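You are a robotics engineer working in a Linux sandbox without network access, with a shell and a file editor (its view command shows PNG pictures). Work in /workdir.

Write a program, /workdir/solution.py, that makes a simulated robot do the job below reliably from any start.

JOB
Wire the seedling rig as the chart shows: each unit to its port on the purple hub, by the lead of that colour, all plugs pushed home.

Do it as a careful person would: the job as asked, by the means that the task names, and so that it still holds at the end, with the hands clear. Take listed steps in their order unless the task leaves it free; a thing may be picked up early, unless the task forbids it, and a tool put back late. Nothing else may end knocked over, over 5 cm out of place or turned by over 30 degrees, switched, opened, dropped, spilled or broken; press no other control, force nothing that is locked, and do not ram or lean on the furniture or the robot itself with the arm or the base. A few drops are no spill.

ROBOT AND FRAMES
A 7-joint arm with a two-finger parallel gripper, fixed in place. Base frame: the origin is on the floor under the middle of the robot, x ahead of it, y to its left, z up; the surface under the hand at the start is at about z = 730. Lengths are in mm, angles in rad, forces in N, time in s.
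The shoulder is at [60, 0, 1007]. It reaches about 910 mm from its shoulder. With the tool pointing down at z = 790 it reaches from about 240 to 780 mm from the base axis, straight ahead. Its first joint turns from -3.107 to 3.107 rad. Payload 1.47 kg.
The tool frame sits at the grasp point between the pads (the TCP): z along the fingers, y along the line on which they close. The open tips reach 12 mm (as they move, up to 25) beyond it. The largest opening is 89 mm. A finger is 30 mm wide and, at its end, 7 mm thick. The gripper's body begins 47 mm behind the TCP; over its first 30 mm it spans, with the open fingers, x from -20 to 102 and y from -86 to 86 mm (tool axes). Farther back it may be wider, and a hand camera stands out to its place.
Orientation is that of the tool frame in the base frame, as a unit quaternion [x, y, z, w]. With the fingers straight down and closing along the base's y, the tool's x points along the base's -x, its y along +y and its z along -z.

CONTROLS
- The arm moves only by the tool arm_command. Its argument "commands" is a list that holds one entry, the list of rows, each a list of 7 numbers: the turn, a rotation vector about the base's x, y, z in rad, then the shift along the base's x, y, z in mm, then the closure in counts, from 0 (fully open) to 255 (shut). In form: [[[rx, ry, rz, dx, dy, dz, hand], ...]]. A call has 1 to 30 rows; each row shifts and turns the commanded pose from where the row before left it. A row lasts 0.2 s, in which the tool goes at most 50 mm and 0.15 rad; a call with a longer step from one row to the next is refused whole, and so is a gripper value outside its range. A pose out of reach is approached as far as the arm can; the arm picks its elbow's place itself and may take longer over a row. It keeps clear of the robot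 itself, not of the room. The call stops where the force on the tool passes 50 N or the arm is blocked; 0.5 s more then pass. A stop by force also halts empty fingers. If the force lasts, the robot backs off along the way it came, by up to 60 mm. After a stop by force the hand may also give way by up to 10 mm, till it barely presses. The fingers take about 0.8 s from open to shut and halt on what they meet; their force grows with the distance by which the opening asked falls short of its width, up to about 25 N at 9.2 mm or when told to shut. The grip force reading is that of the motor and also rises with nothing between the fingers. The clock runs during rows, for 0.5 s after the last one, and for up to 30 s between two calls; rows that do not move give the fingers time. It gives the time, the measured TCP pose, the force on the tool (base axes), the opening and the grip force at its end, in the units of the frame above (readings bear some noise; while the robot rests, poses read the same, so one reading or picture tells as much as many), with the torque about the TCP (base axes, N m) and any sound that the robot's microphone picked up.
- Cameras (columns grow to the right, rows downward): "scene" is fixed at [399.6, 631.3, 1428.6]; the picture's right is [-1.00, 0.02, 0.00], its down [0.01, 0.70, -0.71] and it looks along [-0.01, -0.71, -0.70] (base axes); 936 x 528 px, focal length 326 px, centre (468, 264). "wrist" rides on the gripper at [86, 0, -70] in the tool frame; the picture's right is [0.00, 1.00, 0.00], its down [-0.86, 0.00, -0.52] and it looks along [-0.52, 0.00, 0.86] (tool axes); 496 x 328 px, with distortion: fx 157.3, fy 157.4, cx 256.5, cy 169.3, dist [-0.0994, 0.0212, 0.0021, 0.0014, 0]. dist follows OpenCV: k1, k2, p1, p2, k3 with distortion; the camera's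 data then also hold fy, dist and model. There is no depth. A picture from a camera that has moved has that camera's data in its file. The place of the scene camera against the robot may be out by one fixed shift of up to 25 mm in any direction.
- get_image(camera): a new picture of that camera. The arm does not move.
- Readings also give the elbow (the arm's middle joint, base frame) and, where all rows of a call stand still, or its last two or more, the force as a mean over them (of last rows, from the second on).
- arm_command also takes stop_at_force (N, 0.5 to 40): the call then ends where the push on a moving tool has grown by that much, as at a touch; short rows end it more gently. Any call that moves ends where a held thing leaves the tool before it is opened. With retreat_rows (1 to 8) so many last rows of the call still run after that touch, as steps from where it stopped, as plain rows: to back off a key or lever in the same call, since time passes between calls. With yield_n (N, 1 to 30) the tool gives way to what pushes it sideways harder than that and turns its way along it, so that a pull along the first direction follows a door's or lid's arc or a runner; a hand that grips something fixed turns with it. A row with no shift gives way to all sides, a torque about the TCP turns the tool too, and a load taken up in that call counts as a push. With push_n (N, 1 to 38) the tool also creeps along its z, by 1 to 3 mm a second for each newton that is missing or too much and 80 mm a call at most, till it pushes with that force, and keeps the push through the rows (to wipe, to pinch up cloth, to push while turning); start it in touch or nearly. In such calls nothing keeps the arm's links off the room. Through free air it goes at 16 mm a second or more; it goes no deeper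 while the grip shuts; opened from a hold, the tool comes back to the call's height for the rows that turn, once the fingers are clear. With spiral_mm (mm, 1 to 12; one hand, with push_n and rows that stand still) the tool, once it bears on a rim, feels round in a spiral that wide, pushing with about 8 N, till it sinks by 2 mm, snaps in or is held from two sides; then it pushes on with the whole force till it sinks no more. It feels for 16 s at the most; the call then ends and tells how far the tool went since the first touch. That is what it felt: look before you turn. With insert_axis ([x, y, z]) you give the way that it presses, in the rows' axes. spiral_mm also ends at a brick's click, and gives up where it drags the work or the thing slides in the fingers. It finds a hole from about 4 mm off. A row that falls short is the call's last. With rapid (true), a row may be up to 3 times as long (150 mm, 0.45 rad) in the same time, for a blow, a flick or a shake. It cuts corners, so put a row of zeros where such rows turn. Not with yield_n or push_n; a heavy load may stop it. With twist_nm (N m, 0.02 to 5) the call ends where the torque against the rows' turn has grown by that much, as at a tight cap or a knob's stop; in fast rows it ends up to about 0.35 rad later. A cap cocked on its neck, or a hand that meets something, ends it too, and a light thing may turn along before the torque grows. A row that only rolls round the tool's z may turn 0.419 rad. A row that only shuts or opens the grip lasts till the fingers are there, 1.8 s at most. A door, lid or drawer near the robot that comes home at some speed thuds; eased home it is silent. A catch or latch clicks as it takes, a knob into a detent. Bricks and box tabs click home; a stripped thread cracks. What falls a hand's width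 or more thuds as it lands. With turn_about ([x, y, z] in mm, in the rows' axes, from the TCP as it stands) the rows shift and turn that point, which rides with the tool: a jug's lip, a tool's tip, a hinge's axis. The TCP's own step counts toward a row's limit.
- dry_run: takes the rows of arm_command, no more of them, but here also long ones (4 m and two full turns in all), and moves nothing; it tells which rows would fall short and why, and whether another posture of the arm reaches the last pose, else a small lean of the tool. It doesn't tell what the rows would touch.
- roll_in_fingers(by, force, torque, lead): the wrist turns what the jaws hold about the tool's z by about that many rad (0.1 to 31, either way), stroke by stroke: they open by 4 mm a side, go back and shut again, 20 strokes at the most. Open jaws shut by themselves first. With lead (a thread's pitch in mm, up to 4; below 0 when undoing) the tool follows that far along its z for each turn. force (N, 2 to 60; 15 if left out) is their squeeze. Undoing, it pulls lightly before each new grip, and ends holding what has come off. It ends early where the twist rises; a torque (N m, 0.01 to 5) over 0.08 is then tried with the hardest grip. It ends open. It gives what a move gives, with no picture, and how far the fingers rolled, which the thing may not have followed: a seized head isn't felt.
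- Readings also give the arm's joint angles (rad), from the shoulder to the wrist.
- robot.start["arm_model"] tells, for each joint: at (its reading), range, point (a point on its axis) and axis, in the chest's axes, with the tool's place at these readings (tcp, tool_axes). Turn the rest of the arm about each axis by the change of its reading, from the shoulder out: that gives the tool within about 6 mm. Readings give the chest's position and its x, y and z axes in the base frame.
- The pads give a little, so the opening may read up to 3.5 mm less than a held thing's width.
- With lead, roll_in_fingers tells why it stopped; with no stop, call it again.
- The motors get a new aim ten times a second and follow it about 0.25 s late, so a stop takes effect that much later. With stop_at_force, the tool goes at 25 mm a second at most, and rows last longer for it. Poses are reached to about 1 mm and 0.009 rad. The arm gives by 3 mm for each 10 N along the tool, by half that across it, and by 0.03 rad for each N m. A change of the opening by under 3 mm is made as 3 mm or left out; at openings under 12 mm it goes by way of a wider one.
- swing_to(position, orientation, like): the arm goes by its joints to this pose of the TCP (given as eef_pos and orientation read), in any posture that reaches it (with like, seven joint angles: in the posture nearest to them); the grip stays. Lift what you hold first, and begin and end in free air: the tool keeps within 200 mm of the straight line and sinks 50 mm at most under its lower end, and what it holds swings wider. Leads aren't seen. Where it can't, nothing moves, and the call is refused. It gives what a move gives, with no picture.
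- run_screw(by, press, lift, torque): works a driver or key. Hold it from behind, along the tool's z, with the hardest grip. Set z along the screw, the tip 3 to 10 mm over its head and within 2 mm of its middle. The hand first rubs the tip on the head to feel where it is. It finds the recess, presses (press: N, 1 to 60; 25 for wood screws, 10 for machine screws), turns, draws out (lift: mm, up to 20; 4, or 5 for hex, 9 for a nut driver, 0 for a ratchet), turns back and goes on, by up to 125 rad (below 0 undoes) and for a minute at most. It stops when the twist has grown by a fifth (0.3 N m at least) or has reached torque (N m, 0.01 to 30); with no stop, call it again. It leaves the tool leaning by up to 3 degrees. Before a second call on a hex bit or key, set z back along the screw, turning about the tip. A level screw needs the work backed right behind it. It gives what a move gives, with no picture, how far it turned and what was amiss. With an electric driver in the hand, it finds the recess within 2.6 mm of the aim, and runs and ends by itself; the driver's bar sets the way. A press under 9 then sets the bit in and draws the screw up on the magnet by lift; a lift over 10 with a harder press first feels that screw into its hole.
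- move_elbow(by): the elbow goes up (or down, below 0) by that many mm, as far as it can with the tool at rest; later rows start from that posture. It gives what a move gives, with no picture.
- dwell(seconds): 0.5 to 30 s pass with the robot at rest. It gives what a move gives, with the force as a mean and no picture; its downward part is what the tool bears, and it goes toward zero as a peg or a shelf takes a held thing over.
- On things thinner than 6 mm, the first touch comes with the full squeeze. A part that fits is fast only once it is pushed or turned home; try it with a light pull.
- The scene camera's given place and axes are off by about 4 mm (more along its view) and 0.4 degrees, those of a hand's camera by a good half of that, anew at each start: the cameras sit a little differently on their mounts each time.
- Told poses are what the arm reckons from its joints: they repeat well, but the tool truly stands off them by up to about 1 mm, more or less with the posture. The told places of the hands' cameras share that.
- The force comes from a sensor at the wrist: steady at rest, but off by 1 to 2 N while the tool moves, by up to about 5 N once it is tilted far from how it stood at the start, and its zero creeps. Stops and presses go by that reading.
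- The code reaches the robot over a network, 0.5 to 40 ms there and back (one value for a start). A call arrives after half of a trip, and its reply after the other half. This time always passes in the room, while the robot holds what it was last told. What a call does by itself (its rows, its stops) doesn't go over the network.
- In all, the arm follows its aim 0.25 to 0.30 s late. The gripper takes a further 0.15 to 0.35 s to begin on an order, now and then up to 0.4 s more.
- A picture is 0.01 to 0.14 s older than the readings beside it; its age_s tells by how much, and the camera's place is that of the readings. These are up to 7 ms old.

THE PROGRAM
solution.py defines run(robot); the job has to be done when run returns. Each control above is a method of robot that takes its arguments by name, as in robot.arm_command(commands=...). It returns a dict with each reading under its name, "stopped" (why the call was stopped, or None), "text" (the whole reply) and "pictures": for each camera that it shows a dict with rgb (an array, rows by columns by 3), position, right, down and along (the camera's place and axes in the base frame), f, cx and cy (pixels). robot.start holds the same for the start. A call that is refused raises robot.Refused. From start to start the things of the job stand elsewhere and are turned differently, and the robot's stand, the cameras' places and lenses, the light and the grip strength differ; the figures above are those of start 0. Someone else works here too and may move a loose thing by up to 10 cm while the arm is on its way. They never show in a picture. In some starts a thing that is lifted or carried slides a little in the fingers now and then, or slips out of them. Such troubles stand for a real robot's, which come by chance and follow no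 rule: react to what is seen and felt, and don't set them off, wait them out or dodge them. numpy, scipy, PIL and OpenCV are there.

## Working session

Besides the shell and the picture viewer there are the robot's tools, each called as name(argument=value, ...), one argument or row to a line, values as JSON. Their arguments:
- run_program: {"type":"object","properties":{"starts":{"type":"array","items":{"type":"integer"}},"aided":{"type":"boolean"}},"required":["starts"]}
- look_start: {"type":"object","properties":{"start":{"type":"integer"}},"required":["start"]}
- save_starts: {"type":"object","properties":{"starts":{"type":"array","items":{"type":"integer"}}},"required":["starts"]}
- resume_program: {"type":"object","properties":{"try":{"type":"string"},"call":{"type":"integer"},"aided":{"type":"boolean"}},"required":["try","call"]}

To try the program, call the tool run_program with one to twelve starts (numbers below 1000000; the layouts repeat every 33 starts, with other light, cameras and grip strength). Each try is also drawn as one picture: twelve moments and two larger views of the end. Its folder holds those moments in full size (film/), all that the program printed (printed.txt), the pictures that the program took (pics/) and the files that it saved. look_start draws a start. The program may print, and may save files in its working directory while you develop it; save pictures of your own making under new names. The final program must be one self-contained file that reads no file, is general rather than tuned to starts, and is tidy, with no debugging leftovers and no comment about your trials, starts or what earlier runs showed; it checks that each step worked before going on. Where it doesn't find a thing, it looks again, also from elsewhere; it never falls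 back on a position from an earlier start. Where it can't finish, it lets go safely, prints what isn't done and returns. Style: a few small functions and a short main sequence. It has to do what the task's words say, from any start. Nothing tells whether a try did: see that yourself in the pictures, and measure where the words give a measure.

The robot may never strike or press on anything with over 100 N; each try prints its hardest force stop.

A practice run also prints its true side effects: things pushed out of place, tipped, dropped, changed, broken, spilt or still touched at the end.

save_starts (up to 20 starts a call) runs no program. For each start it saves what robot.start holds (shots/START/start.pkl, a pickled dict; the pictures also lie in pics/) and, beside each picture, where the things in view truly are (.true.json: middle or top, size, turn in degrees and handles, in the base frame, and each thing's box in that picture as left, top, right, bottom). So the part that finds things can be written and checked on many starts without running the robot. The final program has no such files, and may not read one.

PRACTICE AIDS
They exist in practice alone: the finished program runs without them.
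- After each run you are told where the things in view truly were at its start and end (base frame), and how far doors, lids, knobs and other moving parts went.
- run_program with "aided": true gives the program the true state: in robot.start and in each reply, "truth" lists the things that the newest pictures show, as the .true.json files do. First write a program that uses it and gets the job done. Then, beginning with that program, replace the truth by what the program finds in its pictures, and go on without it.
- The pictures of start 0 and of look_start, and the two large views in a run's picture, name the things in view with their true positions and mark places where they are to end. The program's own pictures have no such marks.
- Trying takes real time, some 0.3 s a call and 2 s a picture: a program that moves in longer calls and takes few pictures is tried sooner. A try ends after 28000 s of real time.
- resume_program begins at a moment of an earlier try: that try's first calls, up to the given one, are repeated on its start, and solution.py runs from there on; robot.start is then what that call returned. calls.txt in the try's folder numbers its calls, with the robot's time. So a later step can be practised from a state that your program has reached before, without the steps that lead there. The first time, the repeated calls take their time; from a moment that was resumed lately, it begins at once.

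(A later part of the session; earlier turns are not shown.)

```bash
cd /workdir && cat src/30_rig.py src/40_see.py; cat v/sum.sh v/lg.sh
```

```text
class View:
    """A picture and its camera. The mount is a turn and a shift of the camera, in its own axes."""

    def __init__(self, picture, origin, frame, mount):
        self.picture, self.rgb = picture, np.asarray(picture["rgb"], np.float32)
        axes = frame.T @ np.column_stack([picture[name] for name in ("right", "down", "along")])
        self.place = (np.array(picture["position"]) - origin) @ frame + axes @ mount[3:]
        self.axes = axes @ turn(mount[:3])

    def project(self, points):
        """The column and the row at which each point shows."""
        lens, seen = self.picture, (points - self.place) @ self.axes
        depth = np.maximum(seen[..., 2], 1e-3)
        x, y = np.clip(seen[..., 0] / depth, -9, 9), np.clip(seen[..., 1] / depth, -9, 9)
        k1, k2, p1, p2, k3 = lens.get("dist", np.zeros(5))
        r = x * x + y * y
        scale = 1 + r * (k1 + r * (k2 + r * k3))
        return (lens["cx"] + lens["f"] * (x * scale + 2 * p1 * x * y + p2 * (r + 2 * x * x)),
                lens["cy"] + lens.get("fy", lens["f"]) * (y * scale + 2 * p2 * x * y + p1 * (r + 2 * y * y)))

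    def sample(self, image, points):
        """What an image of this view holds at a two-way table of points."""
        columns, rows = self.project(points)
        return cv2.remap(image, columns.astype(np.float32), rows.astype(np.float32), cv2.INTER_LINEAR)


def grid(centre, half_x, half_y, pitch):
    x, y = (pitch * np.arange(-int(half / pitch), int(half / pitch) + 1) for half in (half_x, half_y))
    return np.stack(np.broadcast_arrays(x[:, None], y[None], 0.0), -1) + centre


def shades(rgb):
    """Red over green, blue over green and lightness, as logarithms."""
    red, green, blue = np.moveaxis(np.log(rgb + 8), -1, 0)
    return np.stack([red - green, blue - green, (red + green + blue) / 3], -1)


def evenly(mask):
    return (mask / mask.sum()).astype(np.float32)


def spot_rig(picture):
    """The (score, origin, yaw) of the best match for the purple hub with its ports and the units behind."""
    view, points = View(picture, BENCH_Z * UP, np.eye(3), np.zeros(6)), grid([400, 100, DECK], 500, 700, 4)
    red, green, blue = np.moveaxis(np.log(view.sample(view.rgb, points) + 12), -1, 0)
    purple = np.clip((np.minimum(blue - green, 2 * (red - green)) - 0.05) / 0.2, 0, 1)
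    light = (red + green + blue) / 3
    light = np.clip((light - cv2.GaussianBlur(light, (0, 0), 5)) / 0.4, -1, 1)
    best = (0.0, None, None)
    for yaw in np.radians(np.arange(-90, 120, 2)):
        x, y, _ = np.moveaxis(grid([0, 0, 0], 220, 220, 4) @ turn(yaw * UP), -1, 0)
        to_port = np.hypot(x, np.min([np.abs(y - port[1]) for port in PORTS.values()], 0))
        units = (np.abs(x - 97) < 30) & (np.min([np.abs(y - unit[1]) for unit in UNITS.values()], 0) < 22)
        hub, inner, outer = ((np.abs(x + 9) < 27 + rim) & (np.abs(y) < 140 + rim) for rim in (0, 14, 32))
        hub, ports = hub & (to_port > 15), evenly(to_port < 11)
        score = (cv2.filter2D(purple, -1, evenly(hub) - evenly(outer & ~inner) - ports / 2)
                 + cv2.filter2D(light, -1, (ports - evenly(hub & (x > -12)) + evenly(units)) / 2))
        if score.max() > best[0]:
            best = (score.max(), points.reshape(-1, 3)[score.argmax()] + (BENCH_Z - DECK) * UP, yaw)
    return best


def find_rig(arm):
    """Put the arm's frame roughly on the rig: a match counts once a look from above it agrees."""
    score, origin, yaw = max(map(spot_rig, arm.robot.start["pictures"].values()), key=lambda match: match[0])
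    for bearing in (0.4, 1.0, -0.3, 0.7, 0.1, 1.4):
        if score < 0.6:
            origin, yaw = BENCH_Z * UP + 450 * toward(bearing), bearing
        arm.set_frame(origin, yaw)
        score, origin, yaw = spot_rig(look_at(arm, (-60, 0), 350, (0, 0.5, -0.5)).picture)
        if score > 0.6 and np.linalg.norm(origin - arm.origin) < 30:
            arm.set_frame(origin, yaw)
            return
    raise Trouble("the rig was not found")


def spot_holes(view, radius):
    """Each socket whose dark hole shows within a radius of its place, with the hole's pixel."""
    for socket in SOCKETS.values():
        points = grid(socket, radius + 12, radius + 12, 0.4)
        grey = np.log(view.sample(view.rgb, points).mean(2) + 8)
        dark = cv2.GaussianBlur(grey, (0, 0), 1.5 / 0.4)
        ring = np.min([np.roll(dark, (int(15 * np.cos(a)), int(15 * np.sin(a))), (0, 1))
                       for a in np.arange(8) * np.pi / 4], 0)
        depth = np.where(np.linalg.norm(points - socket, axis=2) < radius, ring - dark, 0)
        if depth.max() > 0.12:
            weight = np.maximum(depth - 0.6 * depth.max(), 0)
            yield socket, np.array(view.project(np.tensordot(weight, points, 2) / weight.sum()))


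def measure_rig(arm):
    """Fit the rig's place and the hand camera's mount to the sockets, seen from all sides."""
    pictures = []
    for y, heading in ((0, 0.0), (90, 1.3), (90, 2.6), (-90, -1.3), (-90, -2.6)):
        try:
            pictures.append(look_at(arm, (45, y), 240, heading + np.array([0, -0.3, 0.3])).picture)
        except Trouble:
            continue
    origin, yaw = arm.origin, arm.chain.yaw

    def views(fit):
        return [View(picture, origin + fit[:3], turn((yaw + fit[3]) * UP), fit[4:]) for picture in pictures]

    def misses(fit, holes):
        return np.concatenate([np.array(view.project(socket)) - pixel
                               for view, found in zip(views(fit), holes) for socket, pixel in found])

    fit, spread = np.zeros(10), np.array([30, 30, 0.5, 0.1, 0.01, 0.01, 0.01, 4, 4, 4])
    for radius in (12, 12, 5, 3):
        holes = [list(spot_holes(view, radius)) for view in views(fit)]
        if sum(map(len, holes)) < 12:
            raise Trouble("too few sockets show")
        fit = least_squares(lambda f: np.r_[misses(f, holes) / 0.3, f / spread], fit, loss="soft_l1", x_scale=spread).x
    note("calib", len(pictures), sum(map(len, holes)), np.round(fit, 4).tolist(), np.percentile(np.abs(misses(fit, holes)), [50, 90]).round(2))  # DEV
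    if np.median(np.abs(misses(fit, holes))) > 0.6:
        raise Trouble("the sockets don't fit the rig")
    bench = views(fit)[0].sample(pictures[0]["rgb"], grid([-90, 0, 0], 25, 250, 4))
    arm.mount, arm.tint = fit[4:], np.median(shades(np.float32(bench[bench.any(2)])), 0)
    arm.set_frame(origin + fit[:3], yaw + fit[3])


class Sight:
    """A picture of the hand camera, read for leads."""

    def __init__(self, arm, view):
        self.view, self.hand = view, (arm.place, arm.axes, arm.width)
        seen = shades(view.rgb) - arm.tint
        around = cv2.medianBlur(np.uint8(np.clip(128 + 50 * seen, 0, 255)), 23) / 50 - 128 / 50
        self.clutter = np.float32(np.clip(np.linalg.norm((seen - around) * (1, 1, 0.6), axis=2) / 0.12 - 1, 0, 1))
        self.vivid = {name: np.clip((seen[..., :2] @ hue / np.dot(hue, hue) - floor) / (1 - floor), 0, 1.1)
                      for name, (*hue, floor) in HUES.items()}
        self.vivid["green"] *= self.vivid["blue"] < 0.2
        grey = 0.4 * self.vivid.pop("grey")
        self.maps = dict(self.vivid, white=grey + 1.8 * seen[..., 2], black=grey - 0.8 * seen[..., 2])

    def shows(self, points):
        """Which points lie in the picture and not behind the hand."""
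        place, axes, width = self.hand
        eye, rays = (self.view.place - place) @ axes, (points - self.view.place) @ axes
        shows = self.view.sample(np.ones_like(self.view.rgb[..., 0]), points) > 0.99
        for x in (HALF_PAD + 2, 0, -HALF_PAD):
            _, y, z = np.moveaxis(eye + rays * ((x - eye[0]) / np.minimum(rays[..., :1], -1e-3)), -1, 0)
            off = np.abs(y) - width / 2
            shows &= ~((z < TIP + 3) & (off > -2) & (off < 16 + 0.75 * (TIP - z)) | (z < -38) & (np.abs(y) < 90))
        return shows

    def behind(self, place, socket):
        """Whether a place shows behind a plug that stands in a socket."""
        ray, eye = place - self.view.place, self.view.place
        return any(np.linalg.norm(eye + ray * (z - eye[2]) / ray[2] - (*socket[:2], z)) < 14 for z in (45, 55, 65))

    def mess(self, place, heading, ahead, aside):
        """How much (0 to 1) of some strips of bench about a place is covered, or can't be seen."""
        points = np.array([[place + a * toward(heading) + b * toward(heading + np.pi / 2) for a in ahead] for b in aside])
        points[..., 2] -= 3
        return np.where(self.shows(points), self.view.sample(self.clutter, points), 0.1).mean()

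    def read(self, colour, points):
        """How much the points look like a lead (1 above the bench), and which of them tell."""
        others = np.max([image for name, image in self.vivid.items() if name != colour], 0)
        seen, other = (self.view.sample(np.float32(image), points) for image in (self.maps[colour], others))
        return seen, self.shows(points) & (other < (0.2 if colour in ("white", "black") else 0.3 + seen))

    def match(self, colour, places, ways):
        """How well (up to 1) a plug fits with its body's middle at each place and its pin along each way."""
        ahead, aside, _ = grid([-6, 0, 0], 27, 12, 1.5).reshape(-1, 3).T
        half = np.interp(ahead, (-BODY / 2 - RELIEF, -BODY / 2 - 1, -BODY / 2 + 1), (2.2, 4.2, RADIUS))
        shape = np.clip(0.5 + np.minimum(half - np.abs(aside), BODY / 2 - ahead) / 2.5, 0, 1)
        across = np.cross(ways, places - self.view.place)
        across /= np.linalg.norm(across, axis=1)[:, None]
        points = places[:, None] + ahead[:, None] * ways[:, None] + aside[:, None] * across[:, None]
        seen, tells = self.read(colour, points)
        weight = tells * np.where((ahead > BODY / 2 + 1) & (np.abs(aside) < 3.5), 0.1, 1.0) + 1e-6
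        weight /= weight.sum(1, keepdims=True)
        seen, model = (part - (weight * part).sum(1, keepdims=True) for part in (seen, shape))
        both, own = (weight * seen * model).sum(1), (weight * model * model).sum(1) + 1e-6
        likeness = both / np.sqrt(own * ((weight * seen * seen).sum(1) + 1e-6))
        body = (np.abs(ahead) < BODY / 2 + 3) & (np.abs(aside) < RADIUS)
        return likeness * np.clip(both / own / 0.6, 0, 1) * np.clip(tells[:, body].mean(1) / 0.8, 0, 1)

    def best_of(self, colour, place, step, headings):
        trials = list(itertools.product(grid(place, step, step, step).reshape(-1, 3), headings))
        scores = self.match(colour, np.array([spot for spot, _ in trials]), np.array([toward(h) for _, h in trials]))
        return Plug(*trials[scores.argmax()], scores.max())

    def fit(self, colour, place):
        """The lying plug that fits best near a place."""
        rough, fits = self.best_of(colour, place, 3.0, np.arange(20) * np.pi / 10), []
        for plug in (rough, rough._replace(heading=rough.heading + np.pi)):
            for step in (3.0, 3.0, 1.5, 1.5, 0.8, 0.4):
                plug = self.best_of(colour, plug.place, step, wrap(plug.heading + step * np.array([0, -0.05, 0.05])))
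            fits.append(plug)
        plug = max(fits, key=lambda plug: plug.score)
        spine = plug.place + np.linspace(-30, 20, 11)[None, :, None] * toward(plug.heading)
        return plug._replace(score=plug.score * (0.5 + 0.5 * self.shows(spine).mean()))

    def plugs(self, colour, centre, reach):
        """The plugs of a lead that lie within reach of a centre, best first."""
        points = grid(centre, reach + 20, reach + 20, 2)
        points[..., 2] = ground(points) + RADIUS
        seen, tells = self.read(colour, points)
        blur = lambda image, width: cv2.GaussianBlur(np.float32(image), (0, 0), width)
        bump = blur(seen * tells, 2.2) / (blur(tells, 2.2) + 0.02) - blur(seen * tells, 7) / (blur(tells, 7) + 0.02)
        x, y, _ = np.moveaxis(points, -1, 0)
        bump *= tells & (x > -200) & (x < 155) & (np.abs(y - 20) < 580) & (np.hypot(x - centre[0], y - centre[1]) < reach)
        peaks = (bump == cv2.dilate(bump, np.ones((7, 7)))) & (bump > 0.15) & (ground(points, 10) < DECK)
        found = []
        for plug in sorted((self.fit(colour, place) for place in points[peaks][np.argsort(-bump[peaks])[:10]]),
                           key=lambda plug: -plug.score):
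            if plug.score > 0.6 and all(np.linalg.norm(plug.place - other.place) > 11 for other in found):
                found.append(plug)
        return found
#!/bin/bash
# one line per attempt
grep -v "^  #" /workdir/runs/$1/log.txt | awk '
/^(PLAN|SHIFT|DRAW|MEND)/{flush(); gsub(/\.[0-9],/,","); gsub(/ s[01]\.[0-9]*\)/,")"); gsub(/,6 h/," h"); sub(/PLAN /,""); sub(/lean /,"L"); sub(/mess /,"m"); sub(/ land /," @"); printf "\n%s", $0; next}
/^tap/{nt++; next}
/^push/{np++; gsub(/[][,]/,""); lf=$NF; F=$9; next}
/^hover/{flush(); $1="";$3="";$4=""; gsub(/  +/," "); printf " |%s", $0; next}
/^deck/{printf " d%s", $2; nt=0; next}
/^(TROUBLE|LOST)/{flush(); $2=""; sub(/TROUBLE /,"T:"); printf " %s", substr($0,1,34); next}
/^press/{flush(); printf " press w%s", $3; next}
/^EVENT/{flush(); printf " [%s %s]", $2, $3; next}
/^search/{flush(); if ($0 ~ /\[\]/) printf " s0"; next}
function flush(){ if(nt) printf " t%d", nt; if(np) printf " p%d(%s,F%s)", np, lf, F; nt=0; np=0}
END{flush(); print ""}'
#!/bin/bash
# condensed log: v/lg.sh run [pattern]
awk '/^  #/{n=$1; next} /^push/{gsub(/[][,]/,""); np++; lp=sprintf("(%d pushes, left %s F %s)",np,$NF,$9); p=1; next} /^tap/{gsub(/[][,]/,""); t=t sprintf("%.1f ",-$4); p=1; next} {if(p){print "   taps " t lp; t="";lp="";np=0}; p=0; print n, substr($0,1,150)}' /workdir/runs/$1/log.txt | grep -v "${2:-XXXX}"
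```

```bash
cd /workdir && for s in 1 3 14; do echo "=== $s"; v/sum.sh 013_start$s | cut -c1-220 | uniq | head -60; done
```

```text
=== 1

red C (-131,170 h2.94) L38 m0.0 @-238.0 | 11 err(a0.2 b-0.2 z-0.5 tilt1 dir-0.0) d-0.4 t1 p22(3.0,F20.7) press w6.5 p5(11.2,F7.8) [#80 snap] p1(10.2,F7.5)
red SOIL (-171,-154 h3.07) L52 m0.0 @-260.0 | 14 err(a1.5 b0.3 z1.4 tilt11 dir0.6) d2.1 t2 p22(8.4,F20.4) press w0.0 T: no plug stands in the socket s0 s0 s0 s0 LOST  no loose plug was found
DRAW OUT red C -238.0 [#167 pop] T: the hand is not where it was se s0 s0 s0
red C (-77,51 h0.89) L58 m0.1 @-238.0 T: the plug doesn't lie where it d
red C (-120,14 h-2.57) L38 m0.25 @-238.0 T: something lies under the finger
SHIFT red C (-78,50 h0.89) L-17 m0.16
red C (-131,-55 h-1.94) L52 m0.0 @-238.0 | 32 err(a1.4 b-0.1 z1.0 tilt6 dir3.0) d0.6 t1 p21(4.9,F20.2) press w6.8 p9(10.7,F10.1) [#280 snap] p1(7.0,F11.2) s0 s0 s0
red SOIL (-177,82 h-1.79) L58 m0.09 @-260.0 | 38 err(a-0.5 b0.2 z-0.5 tilt1 dir-2.3) d-0.5 t1 p18(5.3,F14.8) [#334 snap] p1(2.0,F11.9)
yellow A (-114,-131 h2.57) L38 m0.0 @-150.0 | 43 err(a0.4 b-0.0 z-1.0 tilt0 dir-0.0) d-0.6 t1 p21(2.8,F21.8) press w6.0 p4(12.1,F6.7) [#395 snap] p1(11.9,F7.8)
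SHIFT yellow LIGHT (-133,-92 h-2.40) L17 m0.0
yellow LIGHT (-152,-153 h-2.38) L52 m0.0 @-260.0 | 48 err(a1.1 b0.3 z-1.0 tilt8 dir2.4) d-0.3 t2 p22(7.1,F20.9) press w7.3 p22(9.6,F26.7) [#493 snap] p1(4.5,F23.3)
green B (-137,257 h-3.07) L38 m0.0 @326.0 | 53 err(a-0.2 b0.3 z-0.2 tilt1 dir-0.1) d-0.2 t1 p22(6.0,F21.2) press w6.8 p24(6.5,F34.2) T: the plug did not snap in
green B (-112,255 h2.24) L52 m0.0 @326.0 [#601 thud] T: the plug was lost or caught on 
green B (-58,350 h1.67) L58 m0.0 @326.0 [#617 thud] T: the plug was lost or caught on  s0 s0 s0 s0 s0 s0 s0 s0 s0 LOST  no loose plug was found
white P1 (-104,-222 h2.99) L45 m0.0 @194.0 | 71  d0.6 t1 p13(5.5,F15.1) [#678 snap] p1(3.1,F12.6)
white FAN (-58,266 h2.03) L52 m0.0 @-260.0 | 74  d2.3 t2 p17(6.8,F20.2) press w7.3 p25(8.9,F33.4) T: the plug did not snap in s0 s0 s0 LOST  no loose plug was found
DRAW OUT white P1 194.0 [#781 pop] [#782 stopped] T: the plug was lost or caught on  s0 s0 s0
white P1 (-84,-80 h-0.18) L58 m0.0 @194.0 | 84  d0.9 t4 p27(0.4,F21.6) press w0.0 T: no plug stands in the socket s0 s0 s0
white P1 (-122,-81 h2.57) L38 m0.02 @194.0 T: something lies under the finger
SHIFT white P1 (-122,-79 h2.59) L17 m0.03 s0 s0 s0 s0 s0
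white P1 (-127,-33 h1.79) L58 m0.04 @194.0 | 100  d4.3 t5 p20(7.5,F20.6) press w7.3 p25(8.9,F34.6) T: the plug did not snap in s0 s0 s0
white P1 (-113,-28 h2.05) L38 m0.0 @194.0 | 107  d-1.7 t3 p13(6.0,F15.3) [#1041 snap] p1(2.1,F10.8)
SHIFT white FAN (-107,162 h2.05) L17 m0.01
blue D (-90,-471 h-2.66) L45 m0.0 @-282.0 | 114 err(a-0.6 b-0.2 z-0.3 tilt2 dir-0.1) d0.1 t1 p17(5.4,F14.0) [#1102 snap] p1(2.6,F13.8)
blue AIR (-118,-113 h-1.79) L52 m0.0 @-260.0 | 117 err(a0.2 b0.3 z-0.9 tilt1 dir-0.6) d-0.7 t1 p18(5.3,F14.8) [#1148 snap] p1(1.3,F11.2)
black P2 (-141,425 h2.46) L58 m0.0 @150.0 | 122 err(a-0.3 b-0.0 z1.8 tilt0 dir-0.0) d1.3 t1 p14(6.2,F13.9) [#1194 snap] p1(2.2,F10.0)
SHIFT black PUMP (-106,25 h2.07) L17 m0.0
black PUMP (-156,89 h2.14) L52 m0.0 @-260.0 | 127 err(a-0.1 b-0.4 z-0.1 tilt1 dir3.1) d0.7 t1 p15(6.3,F14.6) [#1250 snap] p1(2.3,F12.6) s0 s0 s0 s0 s0 s0 s0 s0 s0 LOST  no loose plug was found
white FAN (-124,215 h1.81) L58 m0.0 @-260.0 | 141  d3.4 t5 p19(5.8,F16.6) [#1327 snap] p1(2.8,F14.5) s0 s0 s0 s0 s0 s0 s0 s0 s0 LOST  no loose plug was found
=== 3

red C (-94,276 h-2.75) L45 m0.0 @282.0 | 11 err(a-1.8 b0.8 z-0.4 tilt0 dir-0.0) d-0.7 t1 p14(5.5,F15.0) [#56 snap] p1(1.4,F10.0) LOST  no plug can be taken
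DRAW OUT red C -238.0 [#72 pop] | 14 err(a-0.4 b-0.4 z0.5 tilt1 dir2.7) d0.4 t1 p17(4.4,F9.4) [#101 snap] p1(2.2,F9.9)
SHIFT red SOIL (-85,-74 h-2.03) L17 m0.0
red SOIL (-131,-158 h-2.10) L52 m0.0 @260.0 | 19 err(a-0.2 b0.3 z0.8 tilt0 dir-3.1) d1.0 t1 p18(5.4,F14.3) [#160 snap] p1(1.3,F10.0)
yellow A (-146,-254 h2.83) L58 m0.0 @-150.0 | 24 err(a-1.1 b0.1 z-0.4 tilt1 dir0.0) d-0.4 t1 p14(6.1,F13.9) [#201 snap] p1(2.2,F8.2)
yellow LIGHT (-135,2 h-2.25) L52 m0.0 @260.0 | 27 err(a-1.1 b0.3 z1.0 tilt1 dir-0.3) d0.4 t1 p17(5.3,F14.8) [#244 snap] p1(1.3,F10.9)
green B (-148,384 h2.51) L58 m0.0 @-194.0 | 32 err(a-1.5 b0.7 z-1.2 tilt1 dir-0.0) d-1.1 t1 p15(4.5,F10.0) [#293 snap] p1(1.7,F9.0)
green TANK (-121,-183 h-2.01) L52 m0.0 @-260.0 | 35 err(a-1.0 b-0.1 z0.4 tilt1 dir3.1) d1.1 t1 p15(6.1,F14.4) [#335 snap] p1(1.7,F10.3)
white P1 (-133,-397 h2.49) L30 m0.0 @194.0 | 40  d1.5 t2 p16(4.4,F20.7) press w6.1 p6(10.9,F8.2) [#401 snap] p1(9.5,F8.8)
white FAN (-128,180 h2.18) L52 m0.0 @-260.0 | 43  d2.2 t1 p14(6.1,F14.2) [#445 snap] p1(2.1,F10.5)
SHIFT blue D (-64,-464 h2.49) L-17 m0.0 LOST  no loose plug was found
=== 14

red C (-116,198 h2.61) L38 m0.0 @-238.0 | 11 err(a-0.4 b0.6 z-0.1 tilt1 dir0.0) d0.3 t1 p13(5.5,F13.4) [#53 stopped] p10(3.2,F21.1) press w6.1 p4(12.2,F7.6) [#77 snap] p1(11.2,F7.7)
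SHIFT red SOIL (-48,-242 h-1.05) L17 m0.18 T: something lies under the finger
SHIFT red SOIL (-48,-242 h-1.04) L17 m0.2
red SOIL (-131,242 h1.11) L58 m0.0 @260.0 | 18 err(a3.9 b-0.2 z1.7 tilt21 dir-2.5) d3.7 t15 p43(0.4,F20.6) press w12.0 press w11.2 p14(-0.5,F0.0) T: the plug did not snap in s0 s0 s0 s0 LOST  no loose plug was found
DRAW OUT red C -238.0 [#251 pop] | 24 err(a0.4 b0.1 z1.3 tilt0 dir2.3) d0.8 t1 p16(6.0,F14.3) [#280 snap] p1(2.6,F8.2) s0 s0 s0 s0 LOST  no loose plug was found
DRAW OUT red C -238.0 [#304 pop] | 30 err(a-1.7 b0.5 z-0.8 tilt3 dir2.2) d-0.8 t1 p16(6.7,F16.8) [#333 snap] p1(1.8,F12.8)
SHIFT red SOIL (-102,-94 h-1.00) L17 m0.0
SHIFT red SOIL (-126,239 h2.90) L17 m0.0
SHIFT red SOIL (-140,285 h0.70) L-17 m0.0 T: the fingers did not shut on the
yellow A (-128,-209 h3.03) L52 m0.3 @-150.0 | 41 err(a-0.1 b-0.6 z-1.7 tilt2 dir-0.0) d-1.5 t1 p12(5.4,F14.5) [#422 snap] p1(1.7,F8.4)
SHIFT yellow LIGHT (-89,-24 h-2.12) L17 m0.0
yellow LIGHT (-130,-116 h-2.05) L52 m0.0 @-260.0 | 46 err(a-1.0 b-0.2 z-1.3 tilt0 dir-0.8) d-1.6 t1 p15(5.4,F15.7) [#478 snap] p1(1.5,F11.2)
SHIFT green B (-111,299 h-2.53) L17 m0.11
green B (-130,391 h1.88) L58 m0.0 @-194.0 | 53 err(a-0.0 b0.3 z0.7 tilt5 dir0.1) d1.2 t2 p19(3.6,F10.5) [#547 snap] p1(1.5,F9.4)
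SHIFT green TANK (-115,-198 h-2.07) L17 m0.0
green TANK (-130,-150 h-2.14) L52 m0.0 @260.0 | 58 err(a-0.8 b-0.8 z-0.2 tilt1 dir-0.8) d0.1 t1 p14(5.8,F13.5) [#605 snap] p1(1.5,F8.7)
white P1 (-96,-359 h-2.85) L58 m0.0 @194.0 | 63  d3.0 t3 p11(6.3,F13.6) [#655 snap] p1(2.9,F8.1)
white FAN (-123,216 h2.14) L45 m0.25 @-260.0 T: something lies under the finger
SHIFT white FAN (-123,216 h2.14) L17 m0.29 s0 s0
white FAN (-158,163 h2.27) L52 m0.0 @-260.0 | 72  d0.8 t1 p14(5.6,F14.8) [#724 snap] p1(1.8,F9.6)
SHIFT blue D (-135,-476 h3.12) L-17 m0.0 LOST  no loose plug was found
```

```bash
cd /workdir && for s in 0 3 7 14 24 31; do echo "=== $s"; tail -n 9 runs/013_start$s/log.txt | cut -c1-210 | sed 's/real [0-9]*//' ; done
```

```text
=== 0
  #286 arm_c 1  t 374.3  [452.0, 50.7, 823.2] F [0.19, 0.35, -0.2] w 24.5 q [1.03, 0.87, -1.32, 2.01, -2.16, -1.1, -1.04]  
  #287 arm_c 1  t 375.1  [452.0, 50.7, 823.2] F [-0.61, 0.25, -0.37] w 24.5 q [1.03, 0.87, -1.32, 2.01, -2.16, -1.1, -1.04]  
  #288 arm_c 4 {'stop_at_force': 12} t 376.9  [431.2, 45.8, 805.7] F [-0.1, 0.0, -0.3] w 24.5 q [1.25, 0.32, -1.46, 2.86, -1.07, -0.61, -2.43]  
TROUBLE green the plug did not snap in
  #289 arm_c 1  t 377.7  [431.1, 45.8, 805.6] F [-0.47, 0.42, -0.56] w 24.5 q [1.24, 0.32, -1.46, 2.87, -1.06, -0.62, -2.43]  
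  #290 arm_c 5  t 379.2  [425.8, 45.0, 893.0] F [0.2, 0.4, -0.6] w 24.5 q [1.74, 0.52, -2.1, 2.66, -1.78, -0.76, -1.68]  
LOST green no loose plug was found
  #291 arm_c 1  t 382.3  [425.9, 45.0, 892.9] F [-0.35, 0.58, -0.5] w 24.5 q [1.74, 0.52, -2.09, 2.66, -1.78, -0.76, -1.67]  
  #292 arm_c 2  t 383.2  [420.2, 44.6, 901.0] F [-0.2, 0.4, -0.6] w 24.5 q [1.75, 0.56, -2.12, 2.65, -1.82, -0.81, -1.63]  
=== 3
  #463 arm_c 1  t 592.9  [720.7, -26.8, 759.7] F [-0.29, 0.25, 0.36] w 12.0 q [-0.82, 1.1, 1.0, 1.6, -1.2, 0.78, -2.68]  
  #464 arm_c 14  t 596.4  [492.7, 103.1, 773.5] F [0.0, 0.1, 0.3] w 12.0 q [-0.85, 0.5, 1.1, 2.4, -1.28, 0.66, -1.33]  
to [-129.9, -210.3, 28.9, 1.8, -0.3]
  #465 arm_c 8 {'stop_at_force': 3} t 599.0  [493.1, 103.4, 759.5] F [-0.3, 0.2, 0.8] w 12.0 q [-0.8, 0.54, 1.05, 2.39, -1.34, 0.66, -1.29]  stopped in row 8: the force on the tool changed by as much as
  #466 arm_c 1  t 600.1  [493.0, 103.4, 759.5] F [-0.3, 0.25, 0.39] w 23.6 q [-0.8, 0.54, 1.05, 2.39, -1.34, 0.66, -1.29]  
  #467 arm_c 8  t 602.2  [490.4, 104.9, 893.1] F [-0.5, 0.0, 0.3] w 23.6 q [-1.45, 0.41, 1.82, 2.4, -0.89, 0.86, -1.64]  
LOST blue no loose plug was found
  #468 arm_c 1  t 605.3  [490.5, 105.0, 892.9] F [-0.38, 0.1, 0.26] w 23.6 q [-1.45, 0.41, 1.82, 2.4, -0.89, 0.86, -1.64]  
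  #469 arm_c 2  t 606.2  [488.1, 106.9, 902.8] F [-0.3, 0.1, 0.4] w 23.6 q [-1.48, 0.43, 1.87, 2.39, -0.89, 0.9, -1.64]  
=== 7
  #451 arm_c 1  t 602.1  [298.6, 287.9, 1011.7] F [-0.76, 0.28, -0.46] w 24.1 q [2.49, 0.89, -2.17, 2.23, -2.22, -1.08, -0.48]  
  #452 arm_c 2  t 603.1  [294.3, 286.2, 1021.1] F [-0.7, 0.4, -0.6] w 24.1 q [2.49, 0.9, -2.2, 2.22, -2.23, -1.11, -0.47]  
LOST green no loose plug was found
  #453 arm_c 1  t 604.7  [294.3, 286.3, 1021.1] F [-0.66, 0.43, -0.6] w 24.1 q [2.49, 0.9, -2.2, 2.22, -2.23, -1.11, -0.47]  
  #454 arm_c 2  t 605.6  [290.3, 284.5, 1030.1] F [-0.6, 0.4, -0.5] w 24.1 q [2.5, 0.91, -2.22, 2.21, -2.24, -1.14, -0.47]  
DRAW OUT green B 326.0
TROUBLE green the arm found no way there
  #455 arm_c 1  t 606.5  [290.3, 284.4, 1029.9] F [-0.6, 0.37, -0.45] w 24.1 q [2.5, 0.91, -2.22, 2.21, -2.24, -1.14, -0.47]  
  #456 arm_c 2  t 607.5  [285.3, 283.1, 1038.8] F [-0.4, 0.3, -0.4] w 24.1 q [2.53, 0.9, -2.24, 2.19, -2.28, -1.14, -0.43]  
=== 14
  #742 arm_c 1  t 991.1  [316.6, -640.0, 760.1] F [-0.2, -0.39, 0.68] w 12.0 q [-0.74, 1.22, -0.98, 1.18, 1.3, 1.27, 1.33]  
  #743 arm_c 17  t 995.1  [322.3, -345.3, 772.7] F [-0.2, -1.1, 0.6] w 12.0 q [0.62, 1.03, -1.35, 2.44, 1.4, 0.73, 3.0]  
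to [-130.0, -180.3, 28.9, 1.6, -0.3]
  #744 arm_c 8 {'stop_at_force': 3} t 997.5  [323.4, -344.9, 760.1] F [0.2, -1.2, 1.0] w 12.0 q [0.6, 1.04, -1.3, 2.44, 1.44, 0.71, 2.99]  stopped in row 8: the force on the tool changed by as much as 
  #745 arm_c 1  t 998.6  [323.4, -344.9, 760.1] F [0.07, -1.07, 0.7] w 23.6 q [0.6, 1.04, -1.3, 2.44, 1.44, 0.71, 2.99]  
  #746 arm_c 8  t 1000.8  [323.2, -342.3, 893.0] F [0.1, -0.8, 0.5] w 23.6 q [0.77, 1.23, -1.79, 2.41, 1.21, 1.16, 3.06]  
LOST blue no loose plug was found
  #747 arm_c 1  t 1004.1  [323.3, -342.2, 892.7] F [0.2, -0.84, 0.41] w 23.6 q [0.77, 1.23, -1.79, 2.41, 1.21, 1.16, 3.06]  
  #748 arm_c 2  t 1005.1  [323.7, -339.2, 902.9] F [0.0, -1.1, 0.5] w 23.6 q [0.77, 1.26, -1.82, 2.41, 1.2, 1.2, 3.06]  
=== 24
  #481 arm_c 1  t 620.4  [186.4, 666.6, 759.9] F [-0.08, 0.1, 0.0] w 12.0 q [1.29, 0.89, 0.22, 1.4, -0.61, 0.79, -1.69]  
  #482 arm_c 13  t 623.7  [147.7, 450.3, 773.3] F [0.0, -0.1, -0.7] w 12.0 q [0.75, 0.29, 0.51, 2.48, -0.79, 0.14, -2.54]  
to [-129.8, 330.2, 28.9, -2.5, -0.3]
  #483 arm_c 8 {'stop_at_force': 3} t 626.2  [147.8, 450.5, 759.6] F [0.2, -0.5, 0.3] w 12.0 q [0.83, 0.34, 0.42, 2.47, -0.89, 0.11, -2.45]  stopped in row 8: the force on the tool changed by as much as
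  #484 arm_c 1  t 627.4  [147.8, 450.5, 759.6] F [0.02, -0.31, -0.04] w 23.6 q [0.83, 0.34, 0.42, 2.47, -0.89, 0.11, -2.45]  
  #485 arm_c 8  t 629.7  [147.8, 447.7, 893.3] F [-0.2, -0.6, -0.8] w 23.6 q [-0.64, 0.25, 2.0, 2.48, -0.45, 0.5, -2.81]  
LOST black no loose plug was found
  #486 arm_c 1  t 632.9  [147.5, 447.4, 892.6] F [-0.18, -0.3, -0.56] w 23.6 q [-0.64, 0.25, 2.0, 2.48, -0.45, 0.5, -2.82]  
  #487 arm_c 2  t 633.9  [147.0, 443.9, 901.9] F [-0.1, -0.3, -0.7] w 23.6 q [-0.68, 0.29, 2.04, 2.48, -0.49, 0.54, -2.79]  
=== 31
  #424 arm_c 1  t 556.4  [701.5, 59.2, 759.2] F [0.83, -0.19, -0.18] w 12.0 q [0.58, 0.85, -0.62, 1.66, 1.01, 0.7, 1.91]  
  #425 arm_c 15  t 560.0  [423.8, 104.8, 773.2] F [0.8, -0.1, -0.3] w 12.0 q [1.85, 0.47, -1.26, 2.68, 1.19, 0.23, 2.82]  
to [-129.8, -210.2, 28.9, 2.2, -0.3]
  #426 arm_c 8 {'stop_at_force': 3} t 562.4  [424.4, 105.3, 759.4] F [0.6, 0.2, 0.3] w 12.0 q [1.72, 0.47, -1.11, 2.66, 1.29, 0.2, 2.73]  stopped in row 8: the force on the tool changed by as much as wa
  #427 arm_c 1  t 563.6  [424.4, 105.3, 759.4] F [0.62, -0.05, -0.05] w 23.6 q [1.72, 0.47, -1.11, 2.66, 1.29, 0.2, 2.73]  
  #428 arm_c 8  t 565.9  [421.1, 105.6, 892.9] F [0.7, -0.1, 0.0] w 23.6 q [2.34, 0.87, -1.97, 2.66, 0.96, 0.82, 2.96]  
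LOST blue no loose plug was found
  #429 arm_c 1  t 569.1  [421.1, 105.6, 892.6] F [0.79, -0.01, -0.15] w 23.6 q [2.34, 0.87, -1.97, 2.66, 0.96, 0.82, 2.96]  
  #430 arm_c 2  t 570.3  [417.5, 105.8, 902.8] F [0.6, 0.0, 0.0] w 23.6 q [2.41, 0.83, -2.04, 2.67, 0.87, 0.81, 3.02]  
```

```bash
cd /workdir && for s in 15 24 31 30; do echo "=== $s"; v/sum.sh 013_start$s | cut -c1-200 | uniq | head -60; done; grep -h "^EVENT.*stopped" runs/013_start*/log.txt | cut -c1-200
```

```text
=== 15

red C (-125,231 h-2.53) L58 m0.0 @282.0 | 11 err(a-0.4 b-0.9 z1.4 tilt2 dir-0.2) d1.2 t1 p16(6.2,F14.3) [#56 snap] p1(2.4,F7.9)
SHIFT red SOIL (-88,97 h1.84) L17 m0.0
red SOIL (-153,237 h2.00) L58 m0.0 @260.0 | 16 err(a-0.3 b-0.2 z-1.4 tilt1 dir-3.0) d-0.8 t1 p17(5.8,F14.8) [#112 snap] p1(1.6,F10.7)
yellow A (-153,-213 h-2.92) L52 m0.0 @-150.0 | 21 err(a-1.8 b0.4 z-1.6 tilt1 dir0.0) d-0.9 t1 p21(2.8,F20.6) press w6.4 p8(11.7,F14.8) [#180 snap] p1(10.6,F16.0)
SHIFT yellow LIGHT (-86,35 h-2.18) L17 m0.0
SHIFT yellow LIGHT (-110,-68 h-2.07) L17 m0.0
yellow LIGHT (-128,-145 h-2.10) L52 m0.0 @-260.0 | 28 err(a-0.4 b-0.1 z1.0 tilt2 dir2.8) d1.0 t1 p16(5.4,F15.6) [#250 snap] p1(1.8,F11.7)
green B (-151,380 h2.36) L58 m0.0 @-194.0 | 33 err(a-0.0 b-0.6 z-0.4 tilt1 dir-0.3) d-0.2 t1 p16(5.6,F15.2) [#297 snap] p1(1.9,F9.3)
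green TANK (-131,-173 h-2.08) L52 m0.0 @-260.0 | 36 err(a-0.1 b-0.3 z0.7 tilt1 dir2.8) d1.0 t1 p15(6.0,F14.4) [#339 snap] p1(1.9,F9.0)
white P1 (-71,-352 h2.90) L45 m0.0 @194.0 | 41  d1.1 t1 p16(6.1,F20.2) press w6.7 p8(11.3,F12.3) [#405 snap] p1(7.0,F8.2)
white FAN (-114,106 h2.05) L45 m0.0 @-260.0 | 44  d-0.2 t1 p13(6.0,F14.8) [#450 snap] p1(1.9,F10.0)
blue D (-95,-442 h2.96) L38 m0.0 @238.0 | 49 err(a0.4 b-0.3 z-1.4 tilt1 dir-0.0) d-1.5 t1 p18(4.1,F20.6) press w6.4 p16(10.6,F24.7) [#523 snap] p1(9.6,F25.6)
blue AIR (-106,312 h1.88) L52 m0.0 @-260.0 | 52 err(a0.4 b-0.2 z-0.3 tilt4 dir0.5) d0.3 t1 p17(5.8,F16.5) [#569 snap] p1(1.7,F11.2) s0 s0 s0 s0 s0 s0 s0 s0 s0 LOST  no loose plug was found s0 s0 s0 s0
=== 24

red C (-87,275 h2.59) L52 m0.0 @282.0 | 11 err(a0.0 b-0.2 z0.1 tilt1 dir-0.0) d0.5 t1 p17(5.3,F14.1) [#57 snap] p1(1.5,F11.5)
red SOIL (-139,255 h2.31) L52 m0.0 @260.0 | 14 err(a-0.3 b-0.4 z-0.3 tilt1 dir0.4) d-0.5 t1 p16(5.4,F14.4) [#101 snap] p1(1.3,F10.2)
yellow A (-118,-243 h3.09) L52 m0.0 @-150.0 | 19 err(a0.1 b-0.2 z-1.4 tilt1 dir-0.0) d-1.1 t1 p14(5.3,F15.4) [#145 snap] p1(1.8,F10.2)
yellow LIGHT (-156,-52 h-2.27) L52 m0.0 @260.0 | 22 err(a0.2 b0.0 z0.2 tilt1 dir2.5) d0.2 t1 p20(3.5,F21.1) press w6.1 p5(11.9,F7.6) [#205 snap] p1(10.9,F8.3)
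green B (-93,321 h2.92) L58 m0.0 @-194.0 | 27 err(a0.1 b-0.2 z0.4 tilt1 dir0.0) d0.0 t1 p16(5.6,F14.2) [#254 snap] p1(1.4,F10.0)
green TANK (-106,-265 h-1.99) L52 m0.0 @-260.0 | 30 err(a-0.4 b0.4 z0.8 tilt1 dir-0.5) d1.3 t1 p19(3.7,F17.3) [#300 snap] p1(2.6,F17.7)
white P1 (-128,-315 h2.61) L30 m0.0 @194.0 | 35  d0.5 t2 p15(4.6,F20.1) press w6.5 p5(11.3,F8.1) [#362 snap] p1(10.1,F8.1)
SHIFT white FAN (-134,148 h0.37) L17 m0.21
white FAN (-130,214 h1.86) L58 m0.27 @-260.0 | 40  d-1.8 t1 p17(5.5,F16.7) [#427 snap] p1(1.1,F14.4) s0 s0 s0
blue D (-80,8 h1.65) L38 m0.39 @238.0 T: something lies under the finger
SHIFT blue D (-80,8 h1.65) L17 m0.32 T: something lies under the finger LOST  no plug can be taken
SHIFT black P2 (52,453 h2.75) L-17 m0.0 LOST  no loose plug was found
=== 31

red C (-131,253 h2.96) L58 m0.0 @282.0 | 11 err(a0.1 b-0.1 z0.7 tilt4 dir-0.1) d0.1 t3 p20(5.4,F19.0) [#66 snap] p1(-0.9,F13.3)
red SOIL (-103,252 h2.10) L52 m0.11 @-260.0 T: something lies under the finger
SHIFT red SOIL (-105,252 h2.10) L17 m0.11
red SOIL (-158,242 h2.49) L52 m0.0 @-260.0 | 18 err(a-0.7 b-0.0 z1.2 tilt1 dir3.0) d1.3 t1 p15(5.7,F14.3) [#137 snap] p1(1.7,F10.4)
yellow A (-100,-133 h-3.07) L38 m0.0 @-150.0 | 23 err(a-0.9 b0.1 z-1.2 tilt1 dir0.0) d-1.3 t1 p15(5.3,F14.5) [#183 snap] p1(1.8,F11.6)
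yellow LIGHT (-113,7 h-1.20) L58 m0.0 @260.0 | 26 err(a-0.6 b0.5 z0.5 tilt1 dir-0.4) d0.4 t1 p15(5.6,F15.1) [#227 snap] p1(1.4,F9.3)
green B (-149,277 h2.73) L58 m0.0 @326.0 | 31 err(a-0.1 b0.5 z-0.4 tilt1 dir-0.1) d-0.2 t1 p13(6.0,F14.0) [#271 snap] p1(1.6,F8.7)
green TANK (-111,237 h1.92) L52 m0.0 @260.0 | 34 err(a0.3 b0.0 z0.0 tilt1 dir3.1) d0.6 t1 p16(4.3,F10.2) [#315 snap] p1(1.5,F11.8)
white P1 (-156,-226 h-3.09) L58 m0.0 @194.0 | 39  d2.7 t1 p11(6.5,F12.6) [#356 snap] p1(2.7,F8.0)
white FAN (-95,200 h1.72) L45 m0.0 @260.0 | 42  d1.3 t1 p13(6.1,F15.4) [#398 snap] p1(3.3,F14.0) s0 s0 s0 s0
SHIFT blue D (35,-439 h3.01) L-17 m0.0 LOST  no loose plug was found
=== 30

red C (-108,209 h2.73) L38 m0.0 @282.0 | 11 err(a-1.4 b-1.5 z-0.3 tilt1 dir0.0) d-0.1 t1 p19(5.1,F21.8) press w6.8 p18(9.4,F27.0) [#85 snap] p1(4.2,F1.3)
red SOIL (-82,195 h0.46) L58 m0.0 @-260.0 | 14 err(a-1.6 b-1.0 z0.7 tilt0 dir0.0) d0.7 t1 p16(5.0,F14.8) [#129 snap] p1(0.6,F10.3)
yellow A (-142,-231 h2.83) L58 m0.0 @-150.0 | 19 err(a-1.4 b-1.2 z0.4 tilt1 dir-0.1) d-0.1 t1 p16(5.6,F14.9) [#175 snap] p1(1.2,F12.0)
SHIFT yellow LIGHT (-114,15 h-2.07) L17 m0.0
yellow LIGHT (-130,-116 h-1.83) L58 m0.0 @-260.0 | 24 err(a-0.3 b-1.4 z-0.0 tilt1 dir-0.5) d0.2 t1 p17(5.4,F14.7) [#236 snap] p1(1.7,F9.0)
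green B (-120,331 h-2.73) L38 m0.0 @-194.0 | 29 err(a0.2 b-1.3 z-1.2 tilt1 dir0.0) d-0.6 t1 p19(3.9,F21.8) press w6.5 p5(11.5,F7.9) [#298 snap] p1(10.4,F7.7)
green TANK (-135,-252 h-2.14) L52 m0.0 @-260.0 | 32 err(a-1.0 b-1.4 z1.0 tilt0 dir-0.3) d0.9 t1 p16(5.8,F13.3) [#341 snap] p1(1.6,F10.0)
white P1 (-94,-382 h-1.90) L58 m0.0 @194.0 | 37  d3.7 t1 p13(6.2,F14.5) [#387 snap] p1(2.9,F10.9)
white FAN (-142,204 h2.38) L52 m0.0 @-260.0 | 40 err(a0.2 b-1.8 z1.1 tilt3 dir-3.0) d1.5 t1 p14(6.0,F14.5) [#429 snap] p1(2.0,F9.9) s0 s0 s0 s0
SHIFT blue D (28,-426 h-2.90) L-17 m0.0
blue D (-127,-211 h2.88) L52 m0.0 @238.0 | 51 err(a-0.9 b-0.6 z1.2 tilt1 dir0.1) d0.7 t1 p14(5.4,F13.9) [#498 snap] p1(1.5,F10.9)
blue AIR (-112,262 h2.05) L52 m0.0 @260.0 | 54 err(a0.4 b-1.4 z0.3 tilt0 dir0.9) d0.4 t1 p18(5.3,F15.9) [#540 snap] p1(1.2,F11.2)
black P2 (-102,452 h2.01) L58 m0.0 @150.0 | 59 err(a-0.1 b-1.3 z-0.6 tilt1 dir-0.1) d-0.8 t1 p13(5.8,F15.0) [#584 snap] p1(1.2,F10.0)
black PUMP (-120,69 h1.88) L52 m0.0 @-260.0 | 62 err(a-0.9 b-1.6 z-1.1 tilt2 dir0.4) d-0.8 t1 p13(6.2,F14.8) [#623 snap] p1(2.4,F10.1)
EVENT #601 thud stopped in row 24: the held thing left the tool; the commanded pose is now the measured one
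EVENT #617 thud stopped in row 21: the held thing left the tool; the commanded pose is now the measured one
EVENT #782  stopped in row 17: the held thing left the tool; the commanded pose is now the measured one
EVENT #53  stopped in row 1: the force on the tool passed its limit at 50 N (the readings are from after the stop); the commanded pose is now the measured one
EVENT #85 snap stopped in row 1: the force on the tool passed its limit at 50 N (the readings are from after the stop); the commanded pose is now the measured one
```

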